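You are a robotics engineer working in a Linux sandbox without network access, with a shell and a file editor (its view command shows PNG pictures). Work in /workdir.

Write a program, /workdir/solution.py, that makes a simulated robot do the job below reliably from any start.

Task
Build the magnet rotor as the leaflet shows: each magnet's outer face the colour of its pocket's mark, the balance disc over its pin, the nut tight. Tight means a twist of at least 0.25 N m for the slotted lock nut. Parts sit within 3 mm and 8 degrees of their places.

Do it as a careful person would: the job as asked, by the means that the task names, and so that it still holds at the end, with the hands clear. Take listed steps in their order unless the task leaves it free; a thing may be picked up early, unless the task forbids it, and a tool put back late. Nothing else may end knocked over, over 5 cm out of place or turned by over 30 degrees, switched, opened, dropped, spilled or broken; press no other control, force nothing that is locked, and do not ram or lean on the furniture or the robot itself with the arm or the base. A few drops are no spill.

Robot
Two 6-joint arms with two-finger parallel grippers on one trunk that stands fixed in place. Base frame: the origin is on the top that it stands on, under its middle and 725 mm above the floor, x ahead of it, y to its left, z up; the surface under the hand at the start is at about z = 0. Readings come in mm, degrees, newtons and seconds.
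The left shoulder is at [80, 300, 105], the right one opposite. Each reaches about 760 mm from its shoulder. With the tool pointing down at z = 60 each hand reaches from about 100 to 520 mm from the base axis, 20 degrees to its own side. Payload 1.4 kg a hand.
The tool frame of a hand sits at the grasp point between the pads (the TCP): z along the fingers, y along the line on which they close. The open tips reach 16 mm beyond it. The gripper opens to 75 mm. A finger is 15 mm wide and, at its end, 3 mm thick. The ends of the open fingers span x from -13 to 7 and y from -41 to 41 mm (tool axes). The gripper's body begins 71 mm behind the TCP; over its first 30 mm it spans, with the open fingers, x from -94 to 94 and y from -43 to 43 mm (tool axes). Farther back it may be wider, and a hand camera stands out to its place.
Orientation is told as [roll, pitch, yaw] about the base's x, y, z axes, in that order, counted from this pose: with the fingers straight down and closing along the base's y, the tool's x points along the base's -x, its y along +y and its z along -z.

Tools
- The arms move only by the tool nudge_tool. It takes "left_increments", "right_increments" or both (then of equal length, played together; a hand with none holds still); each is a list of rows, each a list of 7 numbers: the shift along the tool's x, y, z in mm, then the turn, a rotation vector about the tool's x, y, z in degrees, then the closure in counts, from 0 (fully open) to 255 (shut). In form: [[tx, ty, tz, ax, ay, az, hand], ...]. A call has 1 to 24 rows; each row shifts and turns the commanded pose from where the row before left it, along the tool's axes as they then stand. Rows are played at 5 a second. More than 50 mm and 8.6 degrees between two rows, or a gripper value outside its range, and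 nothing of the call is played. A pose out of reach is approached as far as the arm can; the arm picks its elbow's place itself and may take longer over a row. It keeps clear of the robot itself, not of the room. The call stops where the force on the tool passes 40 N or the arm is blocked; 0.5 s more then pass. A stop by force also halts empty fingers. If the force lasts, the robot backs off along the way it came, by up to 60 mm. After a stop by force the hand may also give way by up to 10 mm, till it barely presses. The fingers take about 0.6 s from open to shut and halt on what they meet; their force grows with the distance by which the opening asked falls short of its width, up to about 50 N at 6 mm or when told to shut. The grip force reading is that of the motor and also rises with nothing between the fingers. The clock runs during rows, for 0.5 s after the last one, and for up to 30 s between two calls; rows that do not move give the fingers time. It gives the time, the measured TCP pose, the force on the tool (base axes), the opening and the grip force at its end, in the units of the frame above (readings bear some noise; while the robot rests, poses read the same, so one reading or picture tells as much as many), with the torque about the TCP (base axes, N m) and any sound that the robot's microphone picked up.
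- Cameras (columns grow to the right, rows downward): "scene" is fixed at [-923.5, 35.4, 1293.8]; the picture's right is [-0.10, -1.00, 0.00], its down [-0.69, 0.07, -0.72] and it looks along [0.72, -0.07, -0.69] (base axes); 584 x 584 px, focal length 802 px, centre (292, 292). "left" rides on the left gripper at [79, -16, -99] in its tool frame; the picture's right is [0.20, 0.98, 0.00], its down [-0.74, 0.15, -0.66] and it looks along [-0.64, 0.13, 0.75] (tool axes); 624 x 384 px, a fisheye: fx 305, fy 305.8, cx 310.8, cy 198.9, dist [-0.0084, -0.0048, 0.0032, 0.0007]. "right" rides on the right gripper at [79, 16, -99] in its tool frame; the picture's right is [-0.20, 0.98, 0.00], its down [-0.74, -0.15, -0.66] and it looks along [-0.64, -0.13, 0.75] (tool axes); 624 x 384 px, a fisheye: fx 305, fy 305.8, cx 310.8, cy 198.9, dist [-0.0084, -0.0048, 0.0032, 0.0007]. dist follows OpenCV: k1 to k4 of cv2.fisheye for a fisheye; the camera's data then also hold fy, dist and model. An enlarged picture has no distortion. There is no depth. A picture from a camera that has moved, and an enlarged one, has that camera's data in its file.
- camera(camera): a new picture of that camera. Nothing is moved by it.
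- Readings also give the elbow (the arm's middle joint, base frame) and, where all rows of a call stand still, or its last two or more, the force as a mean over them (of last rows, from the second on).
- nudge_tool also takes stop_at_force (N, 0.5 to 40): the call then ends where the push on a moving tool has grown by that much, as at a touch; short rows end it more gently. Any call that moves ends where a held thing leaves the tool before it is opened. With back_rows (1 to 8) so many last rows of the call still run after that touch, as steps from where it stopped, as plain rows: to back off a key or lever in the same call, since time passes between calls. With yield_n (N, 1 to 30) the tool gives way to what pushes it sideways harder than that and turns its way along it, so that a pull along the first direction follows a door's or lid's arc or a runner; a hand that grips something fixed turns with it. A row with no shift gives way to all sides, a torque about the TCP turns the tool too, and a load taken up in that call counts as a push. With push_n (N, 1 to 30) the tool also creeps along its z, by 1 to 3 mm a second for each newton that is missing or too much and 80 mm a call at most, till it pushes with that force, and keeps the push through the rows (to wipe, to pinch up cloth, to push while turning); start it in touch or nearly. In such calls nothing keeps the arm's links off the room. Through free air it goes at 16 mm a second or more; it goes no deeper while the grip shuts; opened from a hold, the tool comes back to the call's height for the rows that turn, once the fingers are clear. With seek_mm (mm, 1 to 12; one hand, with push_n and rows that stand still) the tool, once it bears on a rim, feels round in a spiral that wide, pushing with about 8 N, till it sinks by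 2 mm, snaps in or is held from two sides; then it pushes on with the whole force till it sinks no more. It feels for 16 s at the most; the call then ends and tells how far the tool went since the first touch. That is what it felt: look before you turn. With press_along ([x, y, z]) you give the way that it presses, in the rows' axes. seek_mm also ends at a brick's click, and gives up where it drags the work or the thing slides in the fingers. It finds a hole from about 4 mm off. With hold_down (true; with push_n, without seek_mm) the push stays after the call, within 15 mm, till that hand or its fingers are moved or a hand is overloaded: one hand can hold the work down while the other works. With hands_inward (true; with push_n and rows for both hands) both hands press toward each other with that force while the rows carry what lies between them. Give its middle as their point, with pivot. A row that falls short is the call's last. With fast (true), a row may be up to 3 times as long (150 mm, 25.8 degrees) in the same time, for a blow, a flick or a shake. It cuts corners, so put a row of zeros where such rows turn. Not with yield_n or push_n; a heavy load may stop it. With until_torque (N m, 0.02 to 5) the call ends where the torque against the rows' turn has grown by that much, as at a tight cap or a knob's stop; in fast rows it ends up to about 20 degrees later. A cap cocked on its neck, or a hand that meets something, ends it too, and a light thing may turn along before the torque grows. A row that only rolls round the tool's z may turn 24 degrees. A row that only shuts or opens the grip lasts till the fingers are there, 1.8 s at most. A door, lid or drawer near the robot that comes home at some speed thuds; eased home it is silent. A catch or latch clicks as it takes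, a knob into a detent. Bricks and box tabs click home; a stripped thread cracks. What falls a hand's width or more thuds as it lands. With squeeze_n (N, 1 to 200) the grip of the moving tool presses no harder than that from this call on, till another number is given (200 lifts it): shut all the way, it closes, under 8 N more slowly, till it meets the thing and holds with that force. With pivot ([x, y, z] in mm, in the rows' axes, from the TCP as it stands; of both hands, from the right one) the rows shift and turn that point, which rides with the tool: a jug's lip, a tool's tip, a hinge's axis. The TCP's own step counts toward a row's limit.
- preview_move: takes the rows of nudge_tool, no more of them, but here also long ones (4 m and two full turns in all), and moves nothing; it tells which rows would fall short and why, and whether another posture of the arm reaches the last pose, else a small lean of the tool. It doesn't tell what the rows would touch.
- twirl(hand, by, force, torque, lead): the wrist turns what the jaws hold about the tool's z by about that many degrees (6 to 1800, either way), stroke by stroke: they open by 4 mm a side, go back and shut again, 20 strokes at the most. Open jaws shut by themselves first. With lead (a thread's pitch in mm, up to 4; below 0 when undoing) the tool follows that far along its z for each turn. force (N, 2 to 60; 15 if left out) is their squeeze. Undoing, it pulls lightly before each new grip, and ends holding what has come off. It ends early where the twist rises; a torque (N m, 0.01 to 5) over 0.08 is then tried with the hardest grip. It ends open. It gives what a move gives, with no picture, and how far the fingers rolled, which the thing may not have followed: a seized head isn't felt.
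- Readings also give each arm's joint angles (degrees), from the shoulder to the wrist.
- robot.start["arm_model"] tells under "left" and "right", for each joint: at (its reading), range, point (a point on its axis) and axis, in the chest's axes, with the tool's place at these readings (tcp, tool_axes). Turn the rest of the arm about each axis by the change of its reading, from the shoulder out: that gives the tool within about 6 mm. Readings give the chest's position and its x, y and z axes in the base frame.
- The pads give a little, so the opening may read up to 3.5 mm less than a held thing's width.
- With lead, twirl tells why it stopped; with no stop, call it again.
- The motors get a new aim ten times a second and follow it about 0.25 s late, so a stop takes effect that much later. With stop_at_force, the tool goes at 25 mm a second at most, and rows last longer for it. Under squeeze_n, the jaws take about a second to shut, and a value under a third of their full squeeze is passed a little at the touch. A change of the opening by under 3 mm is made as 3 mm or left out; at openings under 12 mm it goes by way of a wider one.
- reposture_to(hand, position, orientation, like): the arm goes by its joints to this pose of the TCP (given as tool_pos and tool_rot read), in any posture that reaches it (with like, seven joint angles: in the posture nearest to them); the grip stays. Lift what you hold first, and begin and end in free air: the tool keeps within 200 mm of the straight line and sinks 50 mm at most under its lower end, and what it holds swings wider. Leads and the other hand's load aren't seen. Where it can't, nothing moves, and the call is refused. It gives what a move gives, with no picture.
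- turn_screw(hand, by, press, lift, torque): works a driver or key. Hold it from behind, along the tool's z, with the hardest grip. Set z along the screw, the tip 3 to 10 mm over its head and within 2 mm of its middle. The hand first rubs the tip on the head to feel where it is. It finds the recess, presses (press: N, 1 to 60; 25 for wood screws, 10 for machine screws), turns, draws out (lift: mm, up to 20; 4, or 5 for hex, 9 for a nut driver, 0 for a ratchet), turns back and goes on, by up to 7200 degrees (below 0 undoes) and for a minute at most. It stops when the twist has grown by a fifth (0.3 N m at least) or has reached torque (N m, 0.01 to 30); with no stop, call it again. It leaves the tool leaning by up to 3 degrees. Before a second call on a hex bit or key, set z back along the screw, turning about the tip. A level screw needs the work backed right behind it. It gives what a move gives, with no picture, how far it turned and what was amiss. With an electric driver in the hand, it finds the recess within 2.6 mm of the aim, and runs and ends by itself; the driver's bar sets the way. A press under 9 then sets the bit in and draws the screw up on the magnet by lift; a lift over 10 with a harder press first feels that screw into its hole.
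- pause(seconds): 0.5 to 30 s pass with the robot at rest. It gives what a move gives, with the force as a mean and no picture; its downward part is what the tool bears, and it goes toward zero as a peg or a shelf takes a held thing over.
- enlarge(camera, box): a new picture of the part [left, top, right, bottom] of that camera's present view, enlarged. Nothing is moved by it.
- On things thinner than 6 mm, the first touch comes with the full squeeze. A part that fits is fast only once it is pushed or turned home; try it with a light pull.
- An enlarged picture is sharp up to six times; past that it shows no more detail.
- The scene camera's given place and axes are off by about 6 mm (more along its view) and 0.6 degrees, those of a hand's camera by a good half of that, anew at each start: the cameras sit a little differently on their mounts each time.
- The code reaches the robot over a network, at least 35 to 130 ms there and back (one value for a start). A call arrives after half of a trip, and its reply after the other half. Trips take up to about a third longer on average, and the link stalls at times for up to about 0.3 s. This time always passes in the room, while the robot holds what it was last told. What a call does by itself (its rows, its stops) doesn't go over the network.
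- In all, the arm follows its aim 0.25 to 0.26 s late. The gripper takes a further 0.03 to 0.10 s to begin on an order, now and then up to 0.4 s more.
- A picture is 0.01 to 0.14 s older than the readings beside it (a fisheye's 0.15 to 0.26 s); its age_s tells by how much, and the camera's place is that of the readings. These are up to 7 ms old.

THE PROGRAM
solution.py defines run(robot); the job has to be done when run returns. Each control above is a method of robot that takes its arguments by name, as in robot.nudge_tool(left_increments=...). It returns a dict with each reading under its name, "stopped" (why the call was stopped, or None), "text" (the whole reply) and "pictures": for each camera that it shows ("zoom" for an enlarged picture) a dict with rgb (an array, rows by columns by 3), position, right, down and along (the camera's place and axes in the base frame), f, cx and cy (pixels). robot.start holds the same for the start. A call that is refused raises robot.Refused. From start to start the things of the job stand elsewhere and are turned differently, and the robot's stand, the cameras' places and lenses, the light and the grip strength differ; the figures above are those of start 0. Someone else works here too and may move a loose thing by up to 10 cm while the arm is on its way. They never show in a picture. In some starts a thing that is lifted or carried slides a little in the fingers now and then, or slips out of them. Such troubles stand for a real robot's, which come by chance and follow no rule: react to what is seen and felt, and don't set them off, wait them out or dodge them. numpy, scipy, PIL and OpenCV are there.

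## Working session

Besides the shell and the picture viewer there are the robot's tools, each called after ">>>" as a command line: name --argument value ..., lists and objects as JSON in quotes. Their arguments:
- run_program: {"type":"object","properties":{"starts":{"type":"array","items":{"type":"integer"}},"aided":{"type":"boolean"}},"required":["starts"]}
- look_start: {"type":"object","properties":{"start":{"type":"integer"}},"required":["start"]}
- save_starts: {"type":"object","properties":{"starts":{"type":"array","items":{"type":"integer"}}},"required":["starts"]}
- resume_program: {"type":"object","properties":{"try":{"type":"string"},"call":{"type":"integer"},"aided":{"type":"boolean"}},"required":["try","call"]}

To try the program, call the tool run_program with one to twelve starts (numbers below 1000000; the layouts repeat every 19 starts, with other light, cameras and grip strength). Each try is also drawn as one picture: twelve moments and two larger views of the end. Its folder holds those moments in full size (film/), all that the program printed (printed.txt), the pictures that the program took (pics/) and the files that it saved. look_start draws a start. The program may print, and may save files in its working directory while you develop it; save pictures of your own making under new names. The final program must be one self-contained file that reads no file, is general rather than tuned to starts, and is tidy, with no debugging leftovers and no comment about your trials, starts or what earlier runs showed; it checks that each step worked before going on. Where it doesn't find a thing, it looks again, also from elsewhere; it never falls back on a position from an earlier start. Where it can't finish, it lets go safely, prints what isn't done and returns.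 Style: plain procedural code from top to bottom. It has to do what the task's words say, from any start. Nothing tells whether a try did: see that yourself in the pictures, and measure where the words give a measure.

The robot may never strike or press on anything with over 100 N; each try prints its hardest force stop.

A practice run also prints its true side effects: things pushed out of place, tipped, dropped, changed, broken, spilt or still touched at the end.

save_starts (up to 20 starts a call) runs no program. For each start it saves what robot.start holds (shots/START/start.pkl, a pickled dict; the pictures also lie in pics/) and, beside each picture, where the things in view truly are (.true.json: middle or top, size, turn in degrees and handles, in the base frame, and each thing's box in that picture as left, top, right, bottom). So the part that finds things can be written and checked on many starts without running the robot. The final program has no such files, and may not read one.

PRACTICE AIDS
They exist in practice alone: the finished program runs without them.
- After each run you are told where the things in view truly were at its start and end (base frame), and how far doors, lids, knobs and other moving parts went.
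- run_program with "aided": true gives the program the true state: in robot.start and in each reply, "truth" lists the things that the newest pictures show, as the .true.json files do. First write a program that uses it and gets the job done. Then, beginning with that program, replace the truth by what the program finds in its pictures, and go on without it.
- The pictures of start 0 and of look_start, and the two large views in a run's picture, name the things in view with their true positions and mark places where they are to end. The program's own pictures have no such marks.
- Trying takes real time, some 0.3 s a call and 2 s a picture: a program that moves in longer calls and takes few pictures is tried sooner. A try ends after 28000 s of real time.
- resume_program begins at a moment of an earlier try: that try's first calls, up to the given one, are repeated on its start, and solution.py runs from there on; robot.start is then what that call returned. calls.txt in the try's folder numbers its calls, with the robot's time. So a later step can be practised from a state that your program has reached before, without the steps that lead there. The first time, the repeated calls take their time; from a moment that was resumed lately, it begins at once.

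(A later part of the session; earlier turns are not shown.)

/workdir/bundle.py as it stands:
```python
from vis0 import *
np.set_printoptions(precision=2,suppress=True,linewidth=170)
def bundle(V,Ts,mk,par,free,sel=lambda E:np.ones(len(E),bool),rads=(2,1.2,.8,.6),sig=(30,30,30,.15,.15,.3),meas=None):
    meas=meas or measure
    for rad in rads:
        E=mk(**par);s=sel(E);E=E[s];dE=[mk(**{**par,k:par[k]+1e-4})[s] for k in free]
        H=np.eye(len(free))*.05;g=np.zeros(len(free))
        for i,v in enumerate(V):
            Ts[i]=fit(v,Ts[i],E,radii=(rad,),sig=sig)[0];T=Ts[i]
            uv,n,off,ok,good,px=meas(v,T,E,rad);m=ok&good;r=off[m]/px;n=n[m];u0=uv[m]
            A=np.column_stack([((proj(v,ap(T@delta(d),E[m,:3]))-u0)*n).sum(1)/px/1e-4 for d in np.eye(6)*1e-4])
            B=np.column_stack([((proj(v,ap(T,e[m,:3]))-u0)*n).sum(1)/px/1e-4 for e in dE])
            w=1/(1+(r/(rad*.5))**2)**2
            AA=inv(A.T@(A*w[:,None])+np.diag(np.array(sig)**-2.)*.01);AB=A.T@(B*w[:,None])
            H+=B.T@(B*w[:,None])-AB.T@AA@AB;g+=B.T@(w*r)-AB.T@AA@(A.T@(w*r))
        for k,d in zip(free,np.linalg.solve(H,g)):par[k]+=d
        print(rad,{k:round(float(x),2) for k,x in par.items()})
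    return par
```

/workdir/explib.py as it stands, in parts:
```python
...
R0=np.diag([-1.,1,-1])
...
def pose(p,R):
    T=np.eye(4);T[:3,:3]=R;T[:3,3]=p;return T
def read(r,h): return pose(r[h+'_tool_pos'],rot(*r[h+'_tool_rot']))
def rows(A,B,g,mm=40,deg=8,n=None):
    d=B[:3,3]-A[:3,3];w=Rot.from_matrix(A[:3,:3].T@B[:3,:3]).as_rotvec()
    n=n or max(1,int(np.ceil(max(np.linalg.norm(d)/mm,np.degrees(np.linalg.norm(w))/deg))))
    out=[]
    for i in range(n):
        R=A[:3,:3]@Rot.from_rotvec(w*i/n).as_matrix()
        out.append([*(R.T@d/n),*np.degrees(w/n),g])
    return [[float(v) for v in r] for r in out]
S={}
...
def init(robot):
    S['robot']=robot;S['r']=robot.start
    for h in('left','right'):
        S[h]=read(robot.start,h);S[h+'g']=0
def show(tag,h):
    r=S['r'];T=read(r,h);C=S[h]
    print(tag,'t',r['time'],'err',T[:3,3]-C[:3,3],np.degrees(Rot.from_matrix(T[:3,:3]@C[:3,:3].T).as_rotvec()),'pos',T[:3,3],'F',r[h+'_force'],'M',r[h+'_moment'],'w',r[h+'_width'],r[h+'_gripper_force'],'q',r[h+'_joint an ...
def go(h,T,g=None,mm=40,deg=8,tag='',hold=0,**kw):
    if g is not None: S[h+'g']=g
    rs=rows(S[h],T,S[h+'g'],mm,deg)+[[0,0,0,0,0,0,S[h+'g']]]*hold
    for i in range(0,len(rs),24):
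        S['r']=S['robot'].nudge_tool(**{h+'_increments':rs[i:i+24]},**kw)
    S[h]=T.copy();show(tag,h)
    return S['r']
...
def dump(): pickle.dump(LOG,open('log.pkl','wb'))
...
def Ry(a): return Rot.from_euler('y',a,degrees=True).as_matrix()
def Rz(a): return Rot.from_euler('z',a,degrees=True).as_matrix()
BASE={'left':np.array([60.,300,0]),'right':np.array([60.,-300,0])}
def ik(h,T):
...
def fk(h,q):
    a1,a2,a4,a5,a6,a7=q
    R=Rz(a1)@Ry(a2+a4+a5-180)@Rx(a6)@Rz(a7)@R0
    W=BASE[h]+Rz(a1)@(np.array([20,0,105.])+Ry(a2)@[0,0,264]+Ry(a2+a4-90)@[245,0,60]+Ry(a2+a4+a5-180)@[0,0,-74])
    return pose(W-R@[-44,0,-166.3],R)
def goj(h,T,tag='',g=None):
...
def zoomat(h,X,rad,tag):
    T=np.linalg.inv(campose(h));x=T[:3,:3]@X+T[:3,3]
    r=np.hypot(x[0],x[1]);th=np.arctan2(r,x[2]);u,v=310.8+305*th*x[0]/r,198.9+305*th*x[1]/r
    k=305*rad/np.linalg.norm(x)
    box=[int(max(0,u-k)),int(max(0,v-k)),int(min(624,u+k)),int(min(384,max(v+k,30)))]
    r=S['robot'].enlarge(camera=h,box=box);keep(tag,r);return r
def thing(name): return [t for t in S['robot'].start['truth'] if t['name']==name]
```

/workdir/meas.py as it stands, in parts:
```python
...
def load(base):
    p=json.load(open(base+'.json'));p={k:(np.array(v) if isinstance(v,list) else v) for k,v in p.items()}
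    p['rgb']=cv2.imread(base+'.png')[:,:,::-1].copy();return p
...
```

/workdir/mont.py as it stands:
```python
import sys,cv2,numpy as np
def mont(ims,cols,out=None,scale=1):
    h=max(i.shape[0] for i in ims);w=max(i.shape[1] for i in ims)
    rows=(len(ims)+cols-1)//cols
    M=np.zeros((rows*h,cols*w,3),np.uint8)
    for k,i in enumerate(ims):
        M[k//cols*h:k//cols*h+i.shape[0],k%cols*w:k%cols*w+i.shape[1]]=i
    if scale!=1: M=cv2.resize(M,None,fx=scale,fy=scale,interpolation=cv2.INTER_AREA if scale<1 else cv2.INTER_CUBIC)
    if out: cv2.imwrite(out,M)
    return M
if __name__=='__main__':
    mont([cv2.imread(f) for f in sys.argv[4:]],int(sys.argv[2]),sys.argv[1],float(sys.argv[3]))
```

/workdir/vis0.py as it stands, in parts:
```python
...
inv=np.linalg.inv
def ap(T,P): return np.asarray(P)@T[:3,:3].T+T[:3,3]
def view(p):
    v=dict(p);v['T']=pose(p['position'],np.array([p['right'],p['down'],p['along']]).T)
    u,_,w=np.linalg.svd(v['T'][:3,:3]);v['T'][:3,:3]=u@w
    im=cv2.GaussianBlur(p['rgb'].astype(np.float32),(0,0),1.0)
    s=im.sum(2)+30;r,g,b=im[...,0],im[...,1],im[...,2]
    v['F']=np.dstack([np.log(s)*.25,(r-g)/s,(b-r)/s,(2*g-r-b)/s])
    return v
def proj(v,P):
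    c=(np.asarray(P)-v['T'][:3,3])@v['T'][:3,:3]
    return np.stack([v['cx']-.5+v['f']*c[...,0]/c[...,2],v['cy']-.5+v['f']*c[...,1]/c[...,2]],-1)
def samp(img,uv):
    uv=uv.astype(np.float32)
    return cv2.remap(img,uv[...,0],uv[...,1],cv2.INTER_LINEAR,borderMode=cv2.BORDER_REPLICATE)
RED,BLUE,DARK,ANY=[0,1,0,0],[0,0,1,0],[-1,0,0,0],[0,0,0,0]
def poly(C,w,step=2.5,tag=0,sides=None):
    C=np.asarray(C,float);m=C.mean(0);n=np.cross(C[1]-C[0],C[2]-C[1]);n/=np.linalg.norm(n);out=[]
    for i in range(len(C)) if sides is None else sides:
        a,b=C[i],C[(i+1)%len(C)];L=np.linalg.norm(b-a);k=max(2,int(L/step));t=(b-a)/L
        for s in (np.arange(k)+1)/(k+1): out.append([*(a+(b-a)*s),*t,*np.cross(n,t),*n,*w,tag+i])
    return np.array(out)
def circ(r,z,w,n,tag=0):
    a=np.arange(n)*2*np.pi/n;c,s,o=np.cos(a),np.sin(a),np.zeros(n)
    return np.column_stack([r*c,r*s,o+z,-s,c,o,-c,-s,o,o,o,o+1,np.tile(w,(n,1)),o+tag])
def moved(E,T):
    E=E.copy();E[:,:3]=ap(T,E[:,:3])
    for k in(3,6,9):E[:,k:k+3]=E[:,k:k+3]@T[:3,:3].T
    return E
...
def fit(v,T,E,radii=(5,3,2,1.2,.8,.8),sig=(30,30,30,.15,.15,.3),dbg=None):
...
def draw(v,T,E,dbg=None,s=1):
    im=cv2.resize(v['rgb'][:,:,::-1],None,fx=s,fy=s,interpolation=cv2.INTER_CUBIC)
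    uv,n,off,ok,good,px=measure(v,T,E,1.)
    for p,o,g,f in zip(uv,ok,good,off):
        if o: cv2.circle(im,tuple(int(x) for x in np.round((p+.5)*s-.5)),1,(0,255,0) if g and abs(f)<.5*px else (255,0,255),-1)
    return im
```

View /workdir/tmp/a.png

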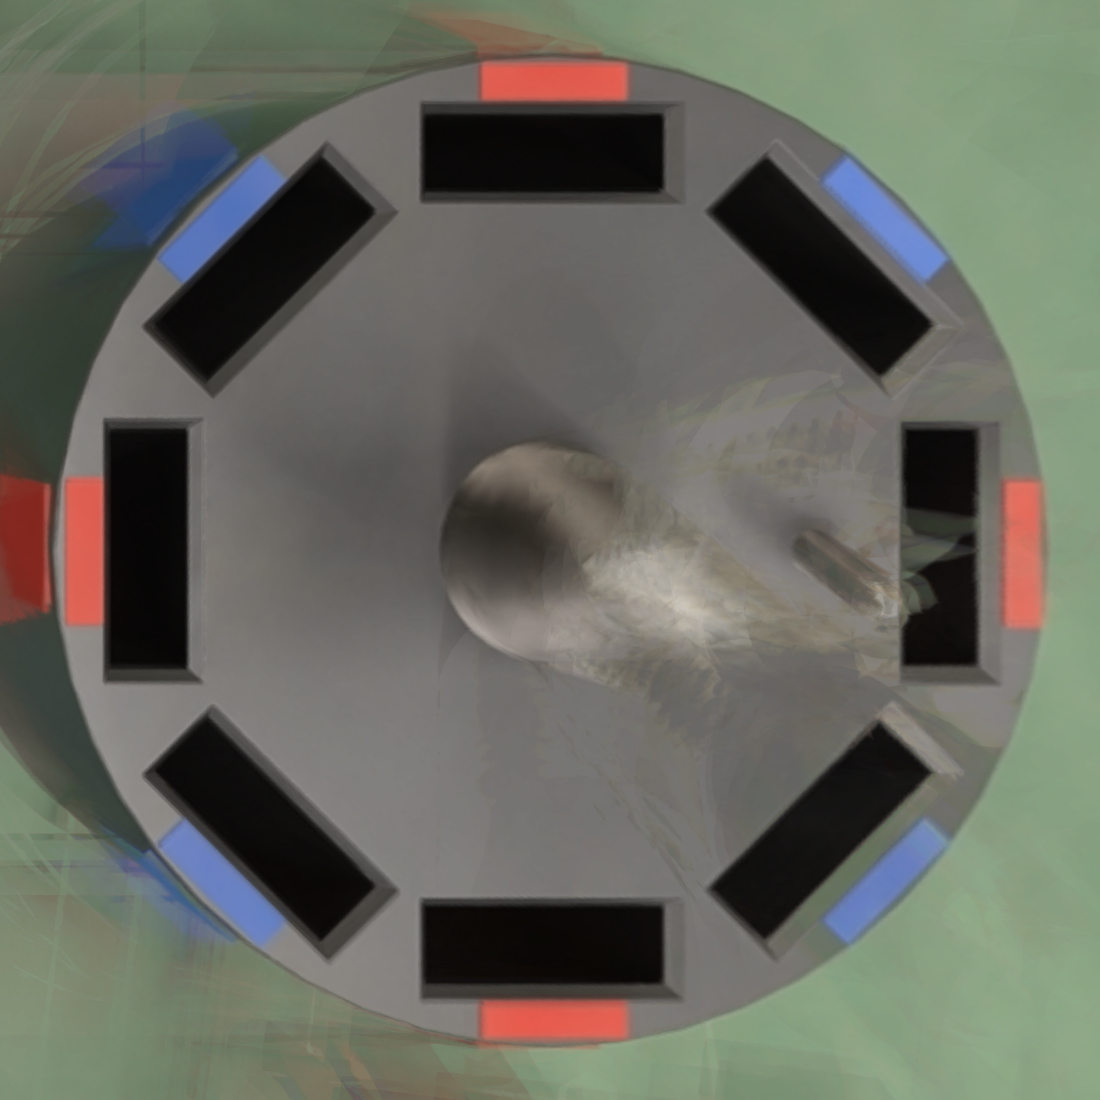

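View /workdir/tmp/b.png

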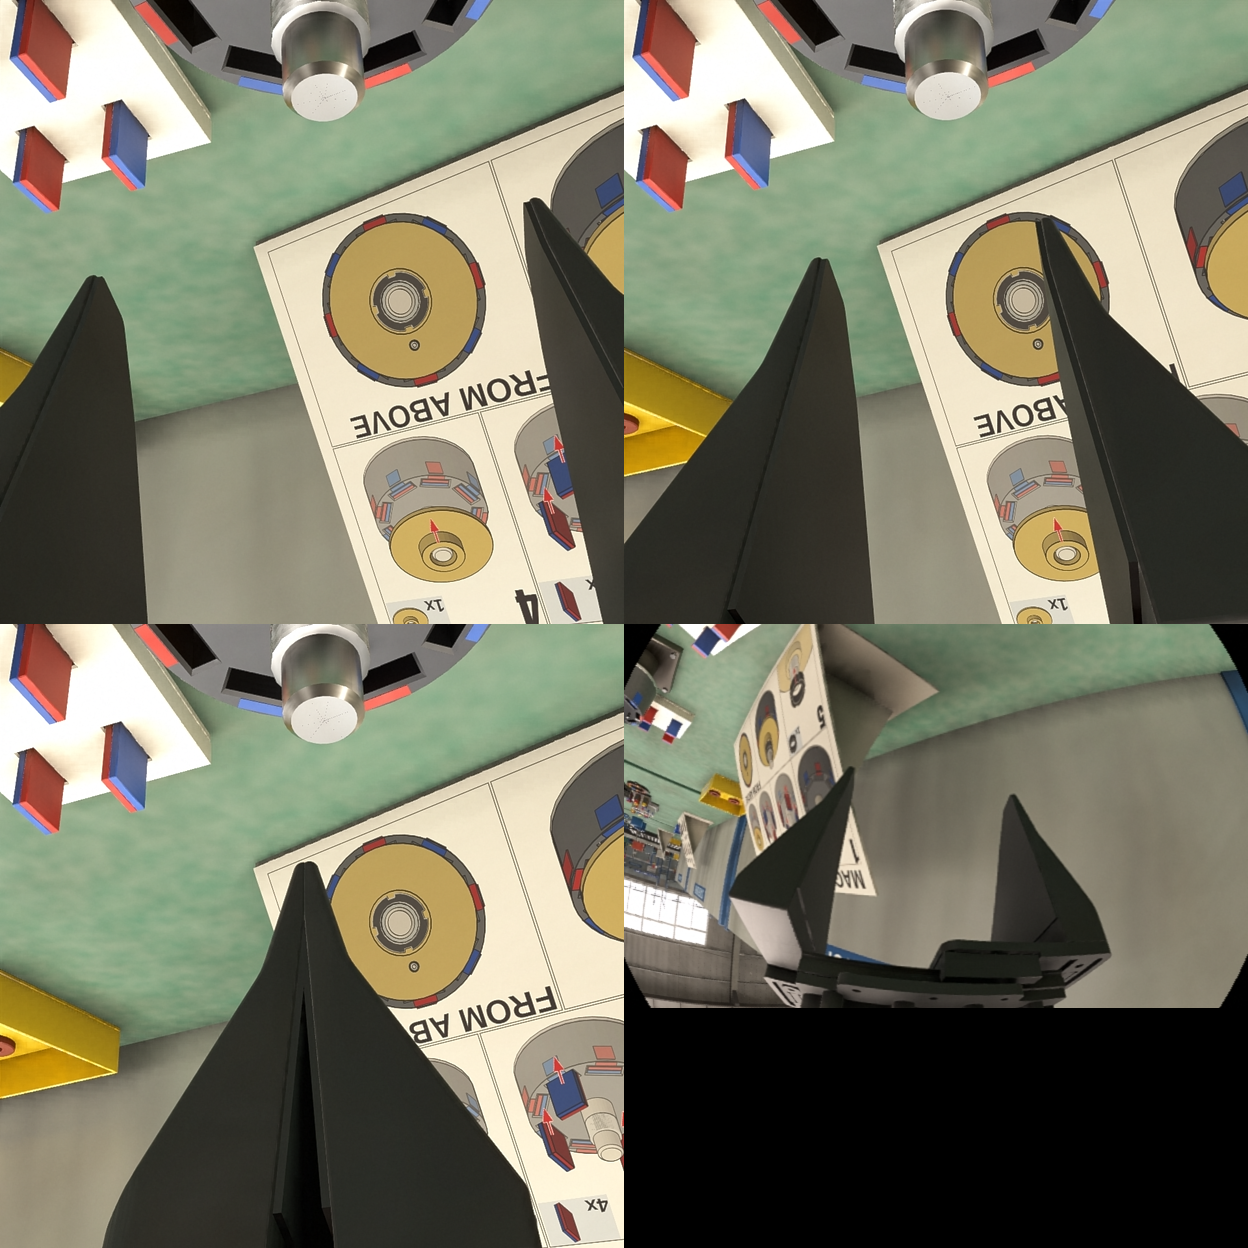

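```bash
cd /workdir/runs/006_start6; tail -22 calls.txt | cut -c1-150; for f in pics/0[45]*zoom.json; do echo $f $(cut -c1-45 $f); done; ls pics/*zoom.png | tr '\n' ' '; python3 -c "
import cv2,glob,sys,numpy as np
sys.path.insert(0,'../..')
from mont import mont
ims=[cv2.imread(f) for f in sorted(glob.glob('pics/*zoom.png'))]
mont([(255*(i/255.)**.6).astype(np.uint8) for i in ims[:4]],2,'../../tmp/a.png',1)
mont([ims[i] for i in (4,5,6,7,12,13,19,20,21)],3,'../../tmp/b.png',0.65)
"
```

```text
38 55.9 s nudge_tool
39 56.0 s enlarge
40 58.3 s nudge_tool
41 63.7 s nudge_tool
42 67.7 s nudge_tool
43 67.8 s enlarge
44 70.6 s nudge_tool
45 70.7 s enlarge
46 71.7 s nudge_tool
47 71.8 s enlarge
48 74.2 s nudge_tool
49 74.2 s enlarge
50 77.9 s nudge_tool
51 78.0 s enlarge
52 79.4 s nudge_tool
53 79.5 s enlarge
54 80.7 s nudge_tool
55 80.8 s enlarge
56 82.0 s nudge_tool
57 84.8 s nudge_tool
58 86.2 s nudge_tool
59 88.0 s nudge_tool
pics/040_zoom.json {"position": [399.6, -386.9, 188.1], "right":
pics/043_zoom.json {"position": [451.9, -307.1, 170.0], "right":
pics/045_zoom.json {"position": [402.3, -348.7, 195.7], "right":
pics/048_zoom.json {"position": [359.7, -331.1, 140.7], "right":
pics/053_zoom.json {"position": [11.5, 129.6, 183.5], "right": [
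pics/056_zoom.json {"position": [57.6, 73.1, 171.3], "right": [-
pics/058_zoom.json {"position": [74.0, 83.4, 168.9], "right": [-
pics/002_zoom.png pics/003_zoom.png pics/005_zoom.png pics/006_zoom.png pics/007_zoom.png pics/012_zoom.png pics/015_zoom.png pics/017_zoom.png pics/020_zoom.png pics/022_zoom.png pics/025_zoom.png pics/027_zoom.png pics/033_zoom.png pics/035_zoom.png pics/038_zoom.png pics/040_zoom.png pics/043_zoom.png pics/045_zoom.png pics/048_zoom.png pics/053_zoom.png pics/056_zoom.png pics/058_zoom.png pics/060_zoom.png pics/063_zoom.png pics/065_zoom.png pics/067_zoom.png 
```

View /workdir/tmp/a.png

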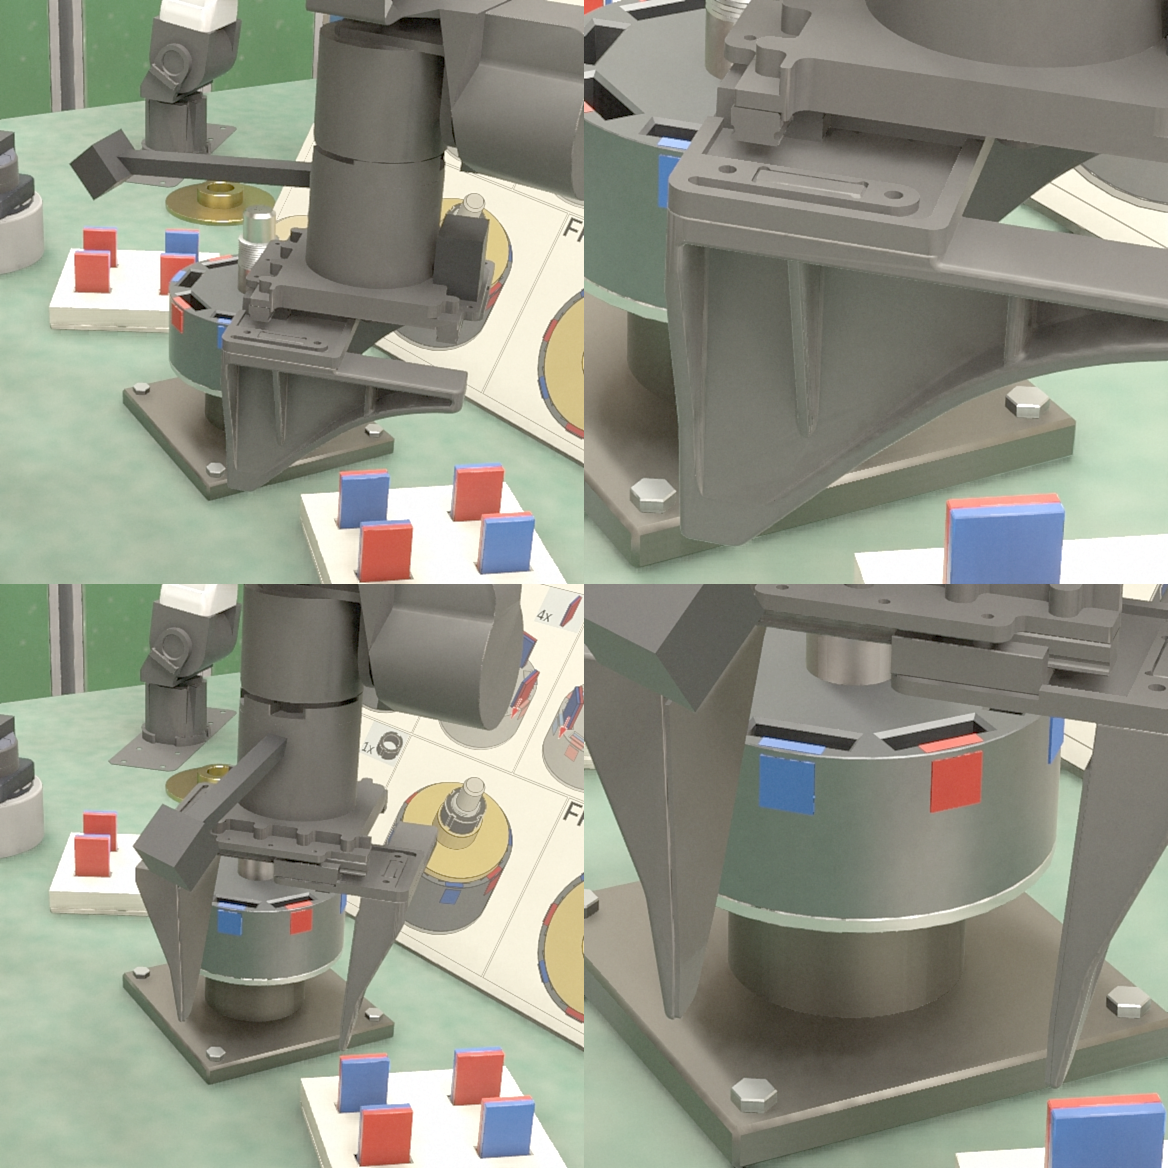

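View /workdir/tmp/b.png

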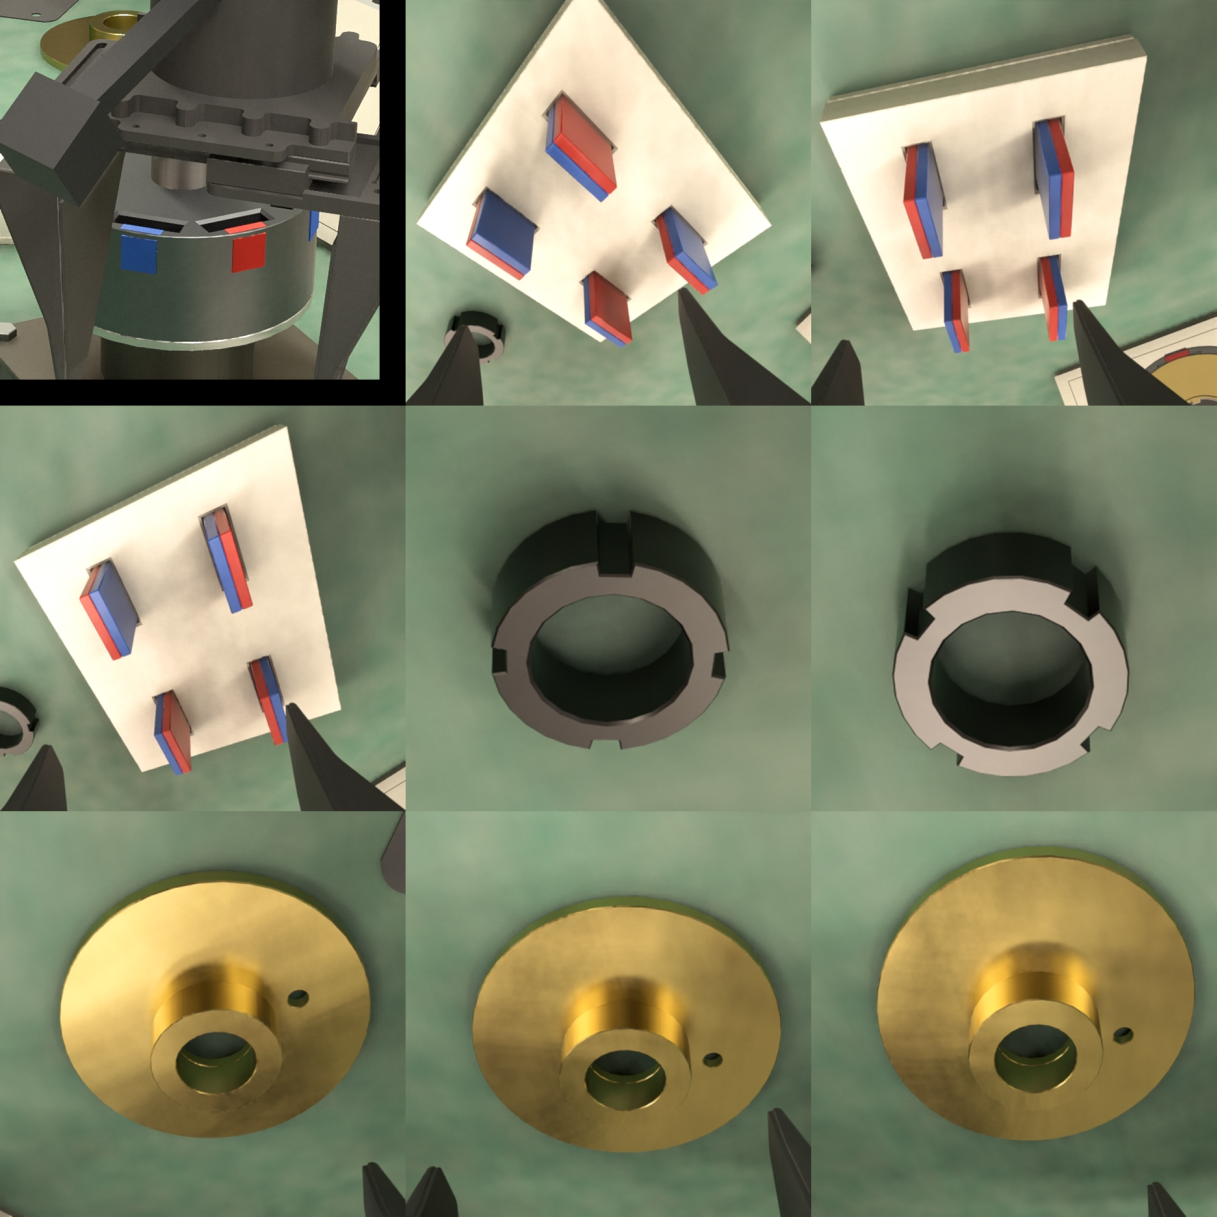

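```bash
cd /workdir; cat >> vis0.py <<'EOF'
def outline(v,T,V,w,step=2.5,tag=30):
    uv=proj(v,ap(T,V));idx=cv2.convexHull(uv.astype(np.float32),returnPoints=False)[:,0]
    eye=ap(inv(T),v['T'][:3,3]);out=[];m=V.mean(0)
    for a,b in zip(V[idx],V[np.roll(idx,-1)]):
        L=np.linalg.norm(b-a);k=int(L/step+.5)
        if k==0: continue
        t=(b-a)/L;e=eye-a;e/=np.linalg.norm(e);n=np.cross(e,t);n*=np.sign(n@(m-a))/np.linalg.norm(n)
        for s in (np.arange(k)+.5)/k: out.append([*(a+(b-a)*s),*t,*n,*e,*w,tag])
    return np.array(out)
def bevbox(h,b):
    h=np.array(h,float);return np.array([np.array([sx,sy,sz])*(h-b*(1-np.eye(3)[k])) for sx in(-1,1) for sy in(-1,1) for sz in(-1,1) for k in range(3)])
def loadpic(f):
    import json
    p=json.load(open(f[:-4]+'.json'));p['rgb']=cv2.imread(f)[:,:,::-1].copy();return view(p)
EOF
cat > t4.py <<'EOF'
from bundle import *
import glob
from mont import mont
V=[loadpic(f) for f in sorted(glob.glob('runs/006_start6/pics/*zoom.png'))]
NG=[0,0,0,-1.]
def stage(v,T,E):
    T=fit(v,T,E,radii=(14,10,7,5),sig=(30,30,3,.001,.001,.001))[0]
    return fit(v,T,E,radii=(4,3,2,1.2,.8),sig=(30,30,30,.1,.1,.1))
def disc(R,t,hr,hz,br,pr,pa):
    h=moved(circ(pa,t,DARK,12,3),pose([pr,0,0],np.eye(3)))
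    b=circ(br,hz,ANY,24,2)
    return np.vstack([circ(R,t,ANY,60,0),circ(hr,hz,ANY,30,1),b,h])
par=dict(R=49.7,t=5,hr=20,hz=18,br=12.5,pr=30,pa=3.3)
Ts=[];ims=[];VV=V[19:26]
for v in VV:
    E=disc(**par);E0=circ(50,5,NG,60)
    T=fit(v,pose([150,173,0],np.eye(3)),E0,radii=(25,20,14,10,7,5),sig=(30,30,3,.001,.001,.001))[0]
    T,q=fit(v,T,E[E[:,16]<3],radii=(4,3,2,1.2,.8),sig=(30,30,30,.1,.1,.001))
    a=np.radians(np.arange(360));f=samp(v['F'],proj(v,ap(T,np.stack([30*np.cos(a),30*np.sin(a),0*a+5],1)))[None])[0,:,0]
    f=cv2.blur(f[None],(7,1))[0]-cv2.blur(f[None],(25,1))[0]
    T=T@pose([0,0,0],Rz(f.argmin()));Ts.append(T);print(q,T[:3,3],T[:3,2],f.argmin())
par=bundle(VV,Ts,disc,par,['hr','hz','br','pr','pa'],rads=(2,1.5,1,.8,.6))
ims+=[draw(v,T,disc(**par)) for v,T in zip(VV,Ts)][:2]
def nut(R,h,br,Rb):
    return np.vstack([circ(R,h,ANY,40,0),circ(br,h,ANY,30,1),circ(Rb,0,DARK,40,2)])
par=dict(R=18.8,h=13,br=12.7,Rb=19);Ts=[];VV=V[12:19]
for v in VV:
    E=nut(**par)
    m=v['F'][...,0]<np.median(v['F'][...,0])-.2;ys,xs=np.nonzero(m);d=v['T'][:3,:3]@[(xs.mean()-v['cx'])/v['f'],(ys.mean()-v['cy'])/v['f'],1]
    c=v['T'][:3,3]+d*(6-v['T'][2,3])/d[2];c[2]=0
    T,q=fit(v,pose(c,np.eye(3)),E[E[:,16]<2],radii=(4,3,2,1.2,.8),sig=(30,30,10,.05,.05,.001));Ts.append(T);print(q,T[:3,3],T[:3,2])
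par=bundle(VV,Ts,nut,par,['br','h'],rads=(1,.8,.6),sig=(30,30,10,.05,.05,.001))
ims+=[draw(v,T,nut(**par)) for v,T in zip(VV,Ts)][:2]
def holder(a,b,mx,my,mt):
    E=[poly([[-a,-b,19],[a,-b,19],[a,b,19],[-a,b,19]],[1,0,0,0],5,0)]
    for sx,sy,s in ((-1,-1,-1),(1,-1,1),(-1,1,1),(1,1,-1)):
        e=poly([[sx*mx,sy*my-11,mt],[sx*mx,sy*my+11,mt],[sx*mx+s*4,sy*my+11,mt],[sx*mx+s*4,sy*my-11,mt]],[0,1,-1,0],2,10,sides=[0]);E.append(e)
    return np.vstack(E)
par=dict(a=54.7,b=59.7,mx=24,my=32,mt=50);Ts=[];VV=V[5:12]
for v in VV:
    T,q=stage(v,pose([431,-313,0],Rz(-64)),holder(**par)[:-32]);Ts.append(T);print(q,T[:3,3],T[:3,2])
par=bundle(VV,Ts,holder,par,['b','mx','mt'],rads=(2,1,.8,.6))
ims+=[draw(v,T,holder(**par)) for v,T in zip(VV,Ts)][:2]
mont(ims,3,'tmp/a.png',.7)
import pickle;pickle.dump(Ts,open('tmp/holdT.pkl','wb'))
EOF
python3 t4.py
```

```text
0.7982456140350878 [143.52 175.47   7.54] [ 0.04 -0.05  1.  ] 132
0.8070175438596491 [146.45 177.21  10.17] [ 0.05 -0.06  1.  ] 132
0.7807017543859649 [146.72 178.54  11.69] [ 0.04 -0.06  1.  ] 132
0.7807017543859649 [145.75 176.42  11.5 ] [ 0.06 -0.05  1.  ] 132
0.8070175438596491 [145.25 177.19   9.81] [ 0.04 -0.05  1.  ] 131
0.7368421052631579 [143.54 176.81  10.62] [ 0.04 -0.05  1.  ] 131
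0.7807017543859649 [145.24 176.47   9.63] [ 0.04 -0.05  1.  ] 130
2 {'R': 49.7, 't': 5.0, 'hr': 20.59, 'hz': 17.95, 'br': 12.57, 'pr': 29.03, 'pa': 2.96}
1.5 {'R': 49.7, 't': 5.0, 'hr': 20.66, 'hz': 17.92, 'br': 12.58, 'pr': 28.99, 'pa': 3.09}
1 {'R': 49.7, 't': 5.0, 'hr': 20.67, 'hz': 17.91, 'br': 12.57, 'pr': 28.98, 'pa': 3.11}
0.8 {'R': 49.7, 't': 5.0, 'hr': 20.67, 'hz': 17.9, 'br': 12.57, 'pr': 28.97, 'pa': 3.11}
0.6 {'R': 49.7, 't': 5.0, 'hr': 20.67, 'hz': 17.9, 'br': 12.56, 'pr': 28.97, 'pa': 3.12}
0.9 [ 491.22 -418.76   -0.82] [-0.01  0.    1.  ]
0.8285714285714286 [ 495.18 -420.81   -1.22] [-0.02  0.    1.  ]
0.9 [ 493.98 -416.92    1.43] [-0.01 -0.01  1.  ]
0.44285714285714284 [ 491.04 -413.9    -4.03] [-0.   -0.01  1.  ]
0.9 [ 491.14 -421.      0.31] [-0.02  0.    1.  ]
0.8285714285714286 [ 494.1  -416.24   -0.15] [-0.02  0.01  1.  ]
0.38571428571428573 [ 492.62 -415.46   -0.27] [-0.01  0.01  1.  ]
1 {'R': 18.8, 'h': 12.5, 'br': 12.77, 'Rb': 19.0}
0.8 {'R': 18.8, 'h': 12.34, 'br': 12.78, 'Rb': 19.0}
0.6 {'R': 18.8, 'h': 12.28, 'br': 12.77, 'Rb': 19.0}
0.7010309278350515 [ 433.61 -315.5    -0.64] [-0.03 -0.03  1.  ]
0.9393939393939394 [ 435.29 -314.24    3.18] [-0.   -0.04  1.  ]
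0.9393939393939394 [ 433.91 -312.77    1.58] [ 0.   -0.02  1.  ]
0.8181818181818182 [ 434.51 -315.77    1.81] [-0.04 -0.01  1.  ]
0.8585858585858586 [ 431.01 -316.43    1.42] [-0.01 -0.02  1.  ]
0.8383838383838383 [ 435.13 -313.68    2.21] [-0.03 -0.03  1.  ]
0.8080808080808081 [ 434.46 -316.29    1.38] [-0.01 -0.03  1.  ]
2 {'a': 54.7, 'b': 59.5, 'mx': 23.89, 'my': 32.0, 'mt': 49.29}
1 {'a': 54.7, 'b': 59.53, 'mx': 23.87, 'my': 32.0, 'mt': 49.31}
0.8 {'a': 54.7, 'b': 59.56, 'mx': 23.87, 'my': 32.0, 'mt': 49.33}
0.6 {'a': 54.7, 'b': 59.58, 'mx': 23.86, 'my': 32.0, 'mt': 49.35}
```

View /workdir/tmp/a.png

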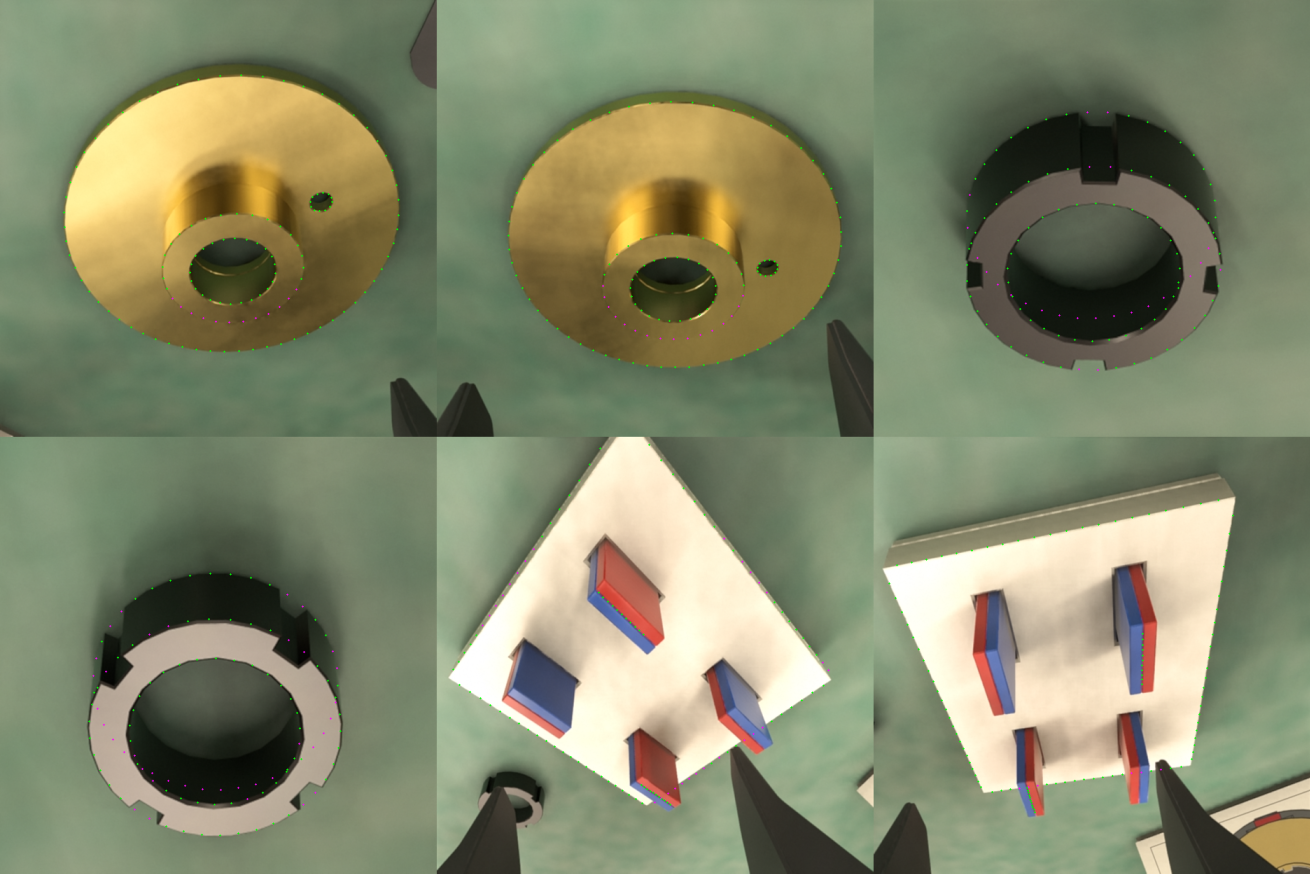

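```bash
cd /workdir
cat > exp.py <<'EOF'
def run(robot):
    init(robot);c=np.array(thing('rotor core')[0]['centre']);c[2]=100;h='right'
    def az(p): return np.degrees(np.arctan2(p[1]-BASE[h][1],p[0]-BASE[h][0]))
    def high(p):
        d=(p-BASE[h])[:2];d=d*min(1,400/np.linalg.norm(d));return pose([*(BASE[h][:2]+d),230],Rz(az(p))@Ry(-30)@R0)
    def er(T):
        M=read(S['r'],h);return M[:3,3]-T[:3,3],Rot.from_matrix(M[:3,:3]@T[:3,:3].T).as_rotvec()
    goj(h,high(c))
    for yaw,lean in ((0,20),(70,15),(-60,20)):
        R=Rz(az(c)+yaw)@Ry(-lean)@R0
        T=pose(c+[0,0,70]-Rz(az(c)+yaw)@[44,0,0],R)
        if ik(h,T) is None: print('no');continue
        goj(h,high(c));goj(h,T);print('first',er(T)[0])
        C=T.copy()
        for k in range(6):
            U=C.copy();U[:3,3]+=Rz(az(c))@[0,4,10];U[:3,:3]=Rz(1)@U[:3,:3]
            rs=rows(S[h],U,0,n=1)+rows(U,U,0,n=1)+rows(U,C,0,n=4)+rows(C,C,0,n=1)
            S['r']=robot.nudge_tool(right_increments=rs);S[h]=C.copy()
            e,w=er(T);print('re',k,e,np.degrees(w))
            C[:3,3]-=e;C[:3,:3]=Rot.from_rotvec(-w).as_matrix()@C[:3,:3]
            if k>2: zoomat(h,c,70,'rep')
        C=S[h].copy();T2=T.copy()
        for k in range(3):
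            C[2,3]-=3;T2[2,3]-=3;S['r']=robot.nudge_tool(right_increments=rows(S[h],C,0,n=2));S[h]=C.copy();print(' down',er(T2)[0])
        C=T.copy();goj(h,high(c));goj(h,T)
        for k in range(5):
            rs=[];A=S[h];q=ik(h,C)
            for a in (1,-.8,.62,-.47,.35,-.25,.17,-.1,0):
                B=fk(h,q+a*np.array([1,1,-1.5,1,1,1])*.9);rs+=rows(A,B,0,n=1)+rows(B,B,0,n=1);A=B
            S['r']=robot.nudge_tool(right_increments=rs);S[h]=A.copy()
            e,w=er(T);print('dither',k,e,np.degrees(w))
            C[:3,3]-=e*.7;C[:3,:3]=Rot.from_rotvec(-w*.7).as_matrix()@C[:3,:3]
            if k>2: zoomat(h,c,70,'dit')
    goj(h,high(c))
    p=np.array([300,-400,60.]);goj(h,high(p));T=pose(p,Ry(-20)@R0);goj(h,T);go(h,T,g=255,hold=4,tag='above')
    T[2,3]=0;r=go(h,T,mm=4,stop_at_force=8,tag='touch');print(r['text'])
    S['r']=robot.pause(seconds=1);show('pause',h)
    S[h]=read(S['r'],h);T=S[h].copy();T[2,3]+=20;go(h,T,tag='up');T[2,3]+=20;go(h,T,tag='up');T[2,3]-=20;go(h,T,tag='down')
    T[2,3]-=35;go(h,T,mm=4,tag='press');T[2,3]-=10;go(h,T,mm=4,tag='press');T[2,3]+=45;go(h,T,tag='up')
    T[0,3]+=400;r=go(h,T,tag='far');print(r['text'][-400:]);T[0,3]-=100;r=go(h,T,tag='back')
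    dump()
EOF
cat explib.py exp.py > solution.py
```

```text
(no output)
```

>>> run_program --starts '[4]' --aided true

```text
start 4: the program ran to its end; ended at 180 s after 84 calls; force stops 0; side effects: none; picture: runs/007_start4/film.png
truly, at the start (base frame, mm): rotor magnet middle [216.0, -32.0, 27.0], turned -49.0 degrees; rotor magnet middle [264.0, 9.0, 27.0], turned 131.0 degrees; rotor magnet middle [247.0, -69.0, 27.0], turned -49.0 degrees; rotor magnet middle [296.0, -27.0, 27.0], turned -49.0 degrees; rotor magnet middle [513.0, -283.0, 27.0], turned 171.0 degrees; rotor magnet middle [522.0, -220.0, 27.0], turned -9.0 degrees; rotor magnet middle [560.0, -290.0, 27.0], turned -9.0 degrees; rotor magnet middle [570.0, -227.0, 27.0], turned 171.0 degrees; balance disc middle [131.0, 135.0, 9.0], turned -23.0 degrees; slotted lock nut middle [471.0, -457.0, 7.0], turned -1.0 degrees; rotor core middle [368.0, -198.0, 84.0], turned -45.0 degrees; magnet holder middle [541.0, -255.0, 10.0], turned -9.0 degrees; leaflet middle [531.0, 83.0, 133.0], turned -56.0 degrees; magnet holder middle [256.0, -30.0, 10.0], turned -49.0 degrees
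truly, at the end (base frame, mm): rotor magnet middle [216.0, -32.0, 27.0], turned -49.0 degrees; rotor magnet middle [264.0, 9.0, 27.0], turned 131.0 degrees; rotor magnet middle [247.0, -69.0, 27.0], turned -49.0 degrees; rotor magnet middle [296.0, -27.0, 27.0], turned -49.0 degrees; rotor magnet middle [513.0, -283.0, 27.0], turned 171.0 degrees; rotor magnet middle [522.0, -220.0, 27.0], turned -9.0 degrees; rotor magnet middle [560.0, -290.0, 27.0], turned -9.0 degrees; rotor magnet middle [570.0, -227.0, 27.0], turned 171.0 degrees; balance disc middle [131.0, 135.0, 9.0], turned -23.0 degrees; slotted lock nut middle [471.0, -457.0, 7.0], turned -1.0 degrees; magnet holder middle [541.0, -255.0, 10.0], turned -9.0 degrees; rotor core middle [368.0, -198.0, 84.0], turned -45.0 degrees; leaflet middle [531.0, 83.0, 133.0], turned -56.0 degrees; magnet holder middle [256.0, -30.0, 10.0], turned -49.0 degrees; oil seal middle [901.0, -307.0, 8.0], turned 69.0 degrees
right_joint angles: [-23.7, -5.3, 0.0, 135.2, 31.1, 82.4, -22.9]
right_elbow: [56.1, -297.9, 367.9]
right joints allow a turn about the tool's z of: [150.0, -100.0]
chest position: [-0.1, -0.0, 105.1]
chest axes: [[1.0, 0.0, 0.0], [0.0, 1.0, 0.0], [0.0, 0.0, 1.0]]
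stopped in row 15 (right hand): the force on the tool changed by as much as was asked; the commanded pose now lies on the row's line, as far along as the tool got
pause t 168.6 err [ 2.1 -0.8 15.5] [-0.65 -0.4   0.36] pos [ 302.1 -400.8   15.5] F [-2.1, 1.3, -0.9] M [0.0, -0.04, 0.03] w 0.0 39.3 q [-23.7, -5.3, 0.0, 135.2, 31.1, 82.4, -22.9] None
up t 169.5 err [-4.5  1.7 -4.4] [ 0.46  1.   -0.13] pos [ 297.6 -399.1   31.1] F [-0.2, 0.1, -3.0] M [-0.02, -0.03, 0.01] w 0.0 39.4 q [-23.8, -7.0, 0.0, 132.7, 36.4, 82.4, -22.9] None
up t 170.3 err [-3.3  0.6 -4.9] [ 0.46  1.   -0.23] pos [ 298.8 -400.2   50.6] F [1.3, 0.8, -3.3] M [-0.05, -0.11, -0.03] w 0.0 39.3 q [-23.9, -8.3, 0.0, 129.1, 41.3, 82.4, -22.8] None
down t 171.2 err [ 0.1 -0.8  3.8] [ 0.  -0.1 -0.2] pos [ 302.2 -401.6   39.3] F [-0.3, -0.2, 3.8] M [0.04, 0.08, 0.0] w 0.0 39.0 q [-23.9, -7.6, 0.0, 131.4, 37.1, 82.4, -22.9] None
press t 173.6 err [-0.4 -0.3 14.5] [ 0.  -0.1 -0.1] pos [ 301.7 -401.1   15. ] F [-0.6, -0.8, 13.7] M [0.02, 0.15, 0.04] w 0.0 39.6 q [-23.8, -5.4, 0.0, 135.5, 30.8, 82.4, -22.9] None
press t 174.8 err [-0.8 -0.9 24.2] [-0.18 -0.4  -0.27] pos [ 301.3 -401.7   14.7] F [-2.7, 1.8, 21.9] M [-0.04, 0.1, 0.07] w 0.0 39.9 q [-24.0, -5.7, 0.0, 135.9, 30.4, 82.4, -22.9] None
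up t 175.9 err [-6.8  2.1 -3.5] [ 0.56  1.2  -0.2 ] pos [ 295.3 -398.7   32. ] F [0.7, 0.4, -3.3] M [-0.07, -0.06, -0.03] w 0.0 39.2 q [-23.9, -7.4, 0.0, 132.8, 37.0, 82.4, -22.9] None
far t 178.4 err [-100.8   -4.    11.9] [ 0.3  -1.5   0.11] pos [ 601.3 -404.8   47.4] F [-2.9, 0.3, 3.0] M [0.01, -0.09, 0.04] w 0.0 39.5 q [-11.3, 68.2, 0.0, 16.1, 74.1, 85.9, -11.1] None
: [-11.3, 68.2, 0.0, 16.1, 74.1, 85.9, -11.1]
right_elbow: [320.0, -352.0, 203.1]
right hand out of reach, approached as far as the arm can: row 8 (row 8: the arm can't take that pose from this posture; short by 21.0 mm and 0.0 degrees)
right joints allow a turn about the tool's z of: [130.0, -10.0]
chest position: [-0.1, -0.0, 105.1]
chest axes: [[1.0, 0.0, 0.0], [0.0, 1.0, 0.0], [0.0, 0.0, 1.0]]
back t 179.8 err [-104.6   -1.2   -7.3] [ 0.55  1.6  -0.2 ] pos [ 497.5 -402.    28.2] F [7.6, -2.2, 1.2] M [0.01, 0.07, -0.07] w 0.0 39.4 q [-13.4, 34.0, 0.0, 82.1, 45.5, 85.8, -12.9] None
```

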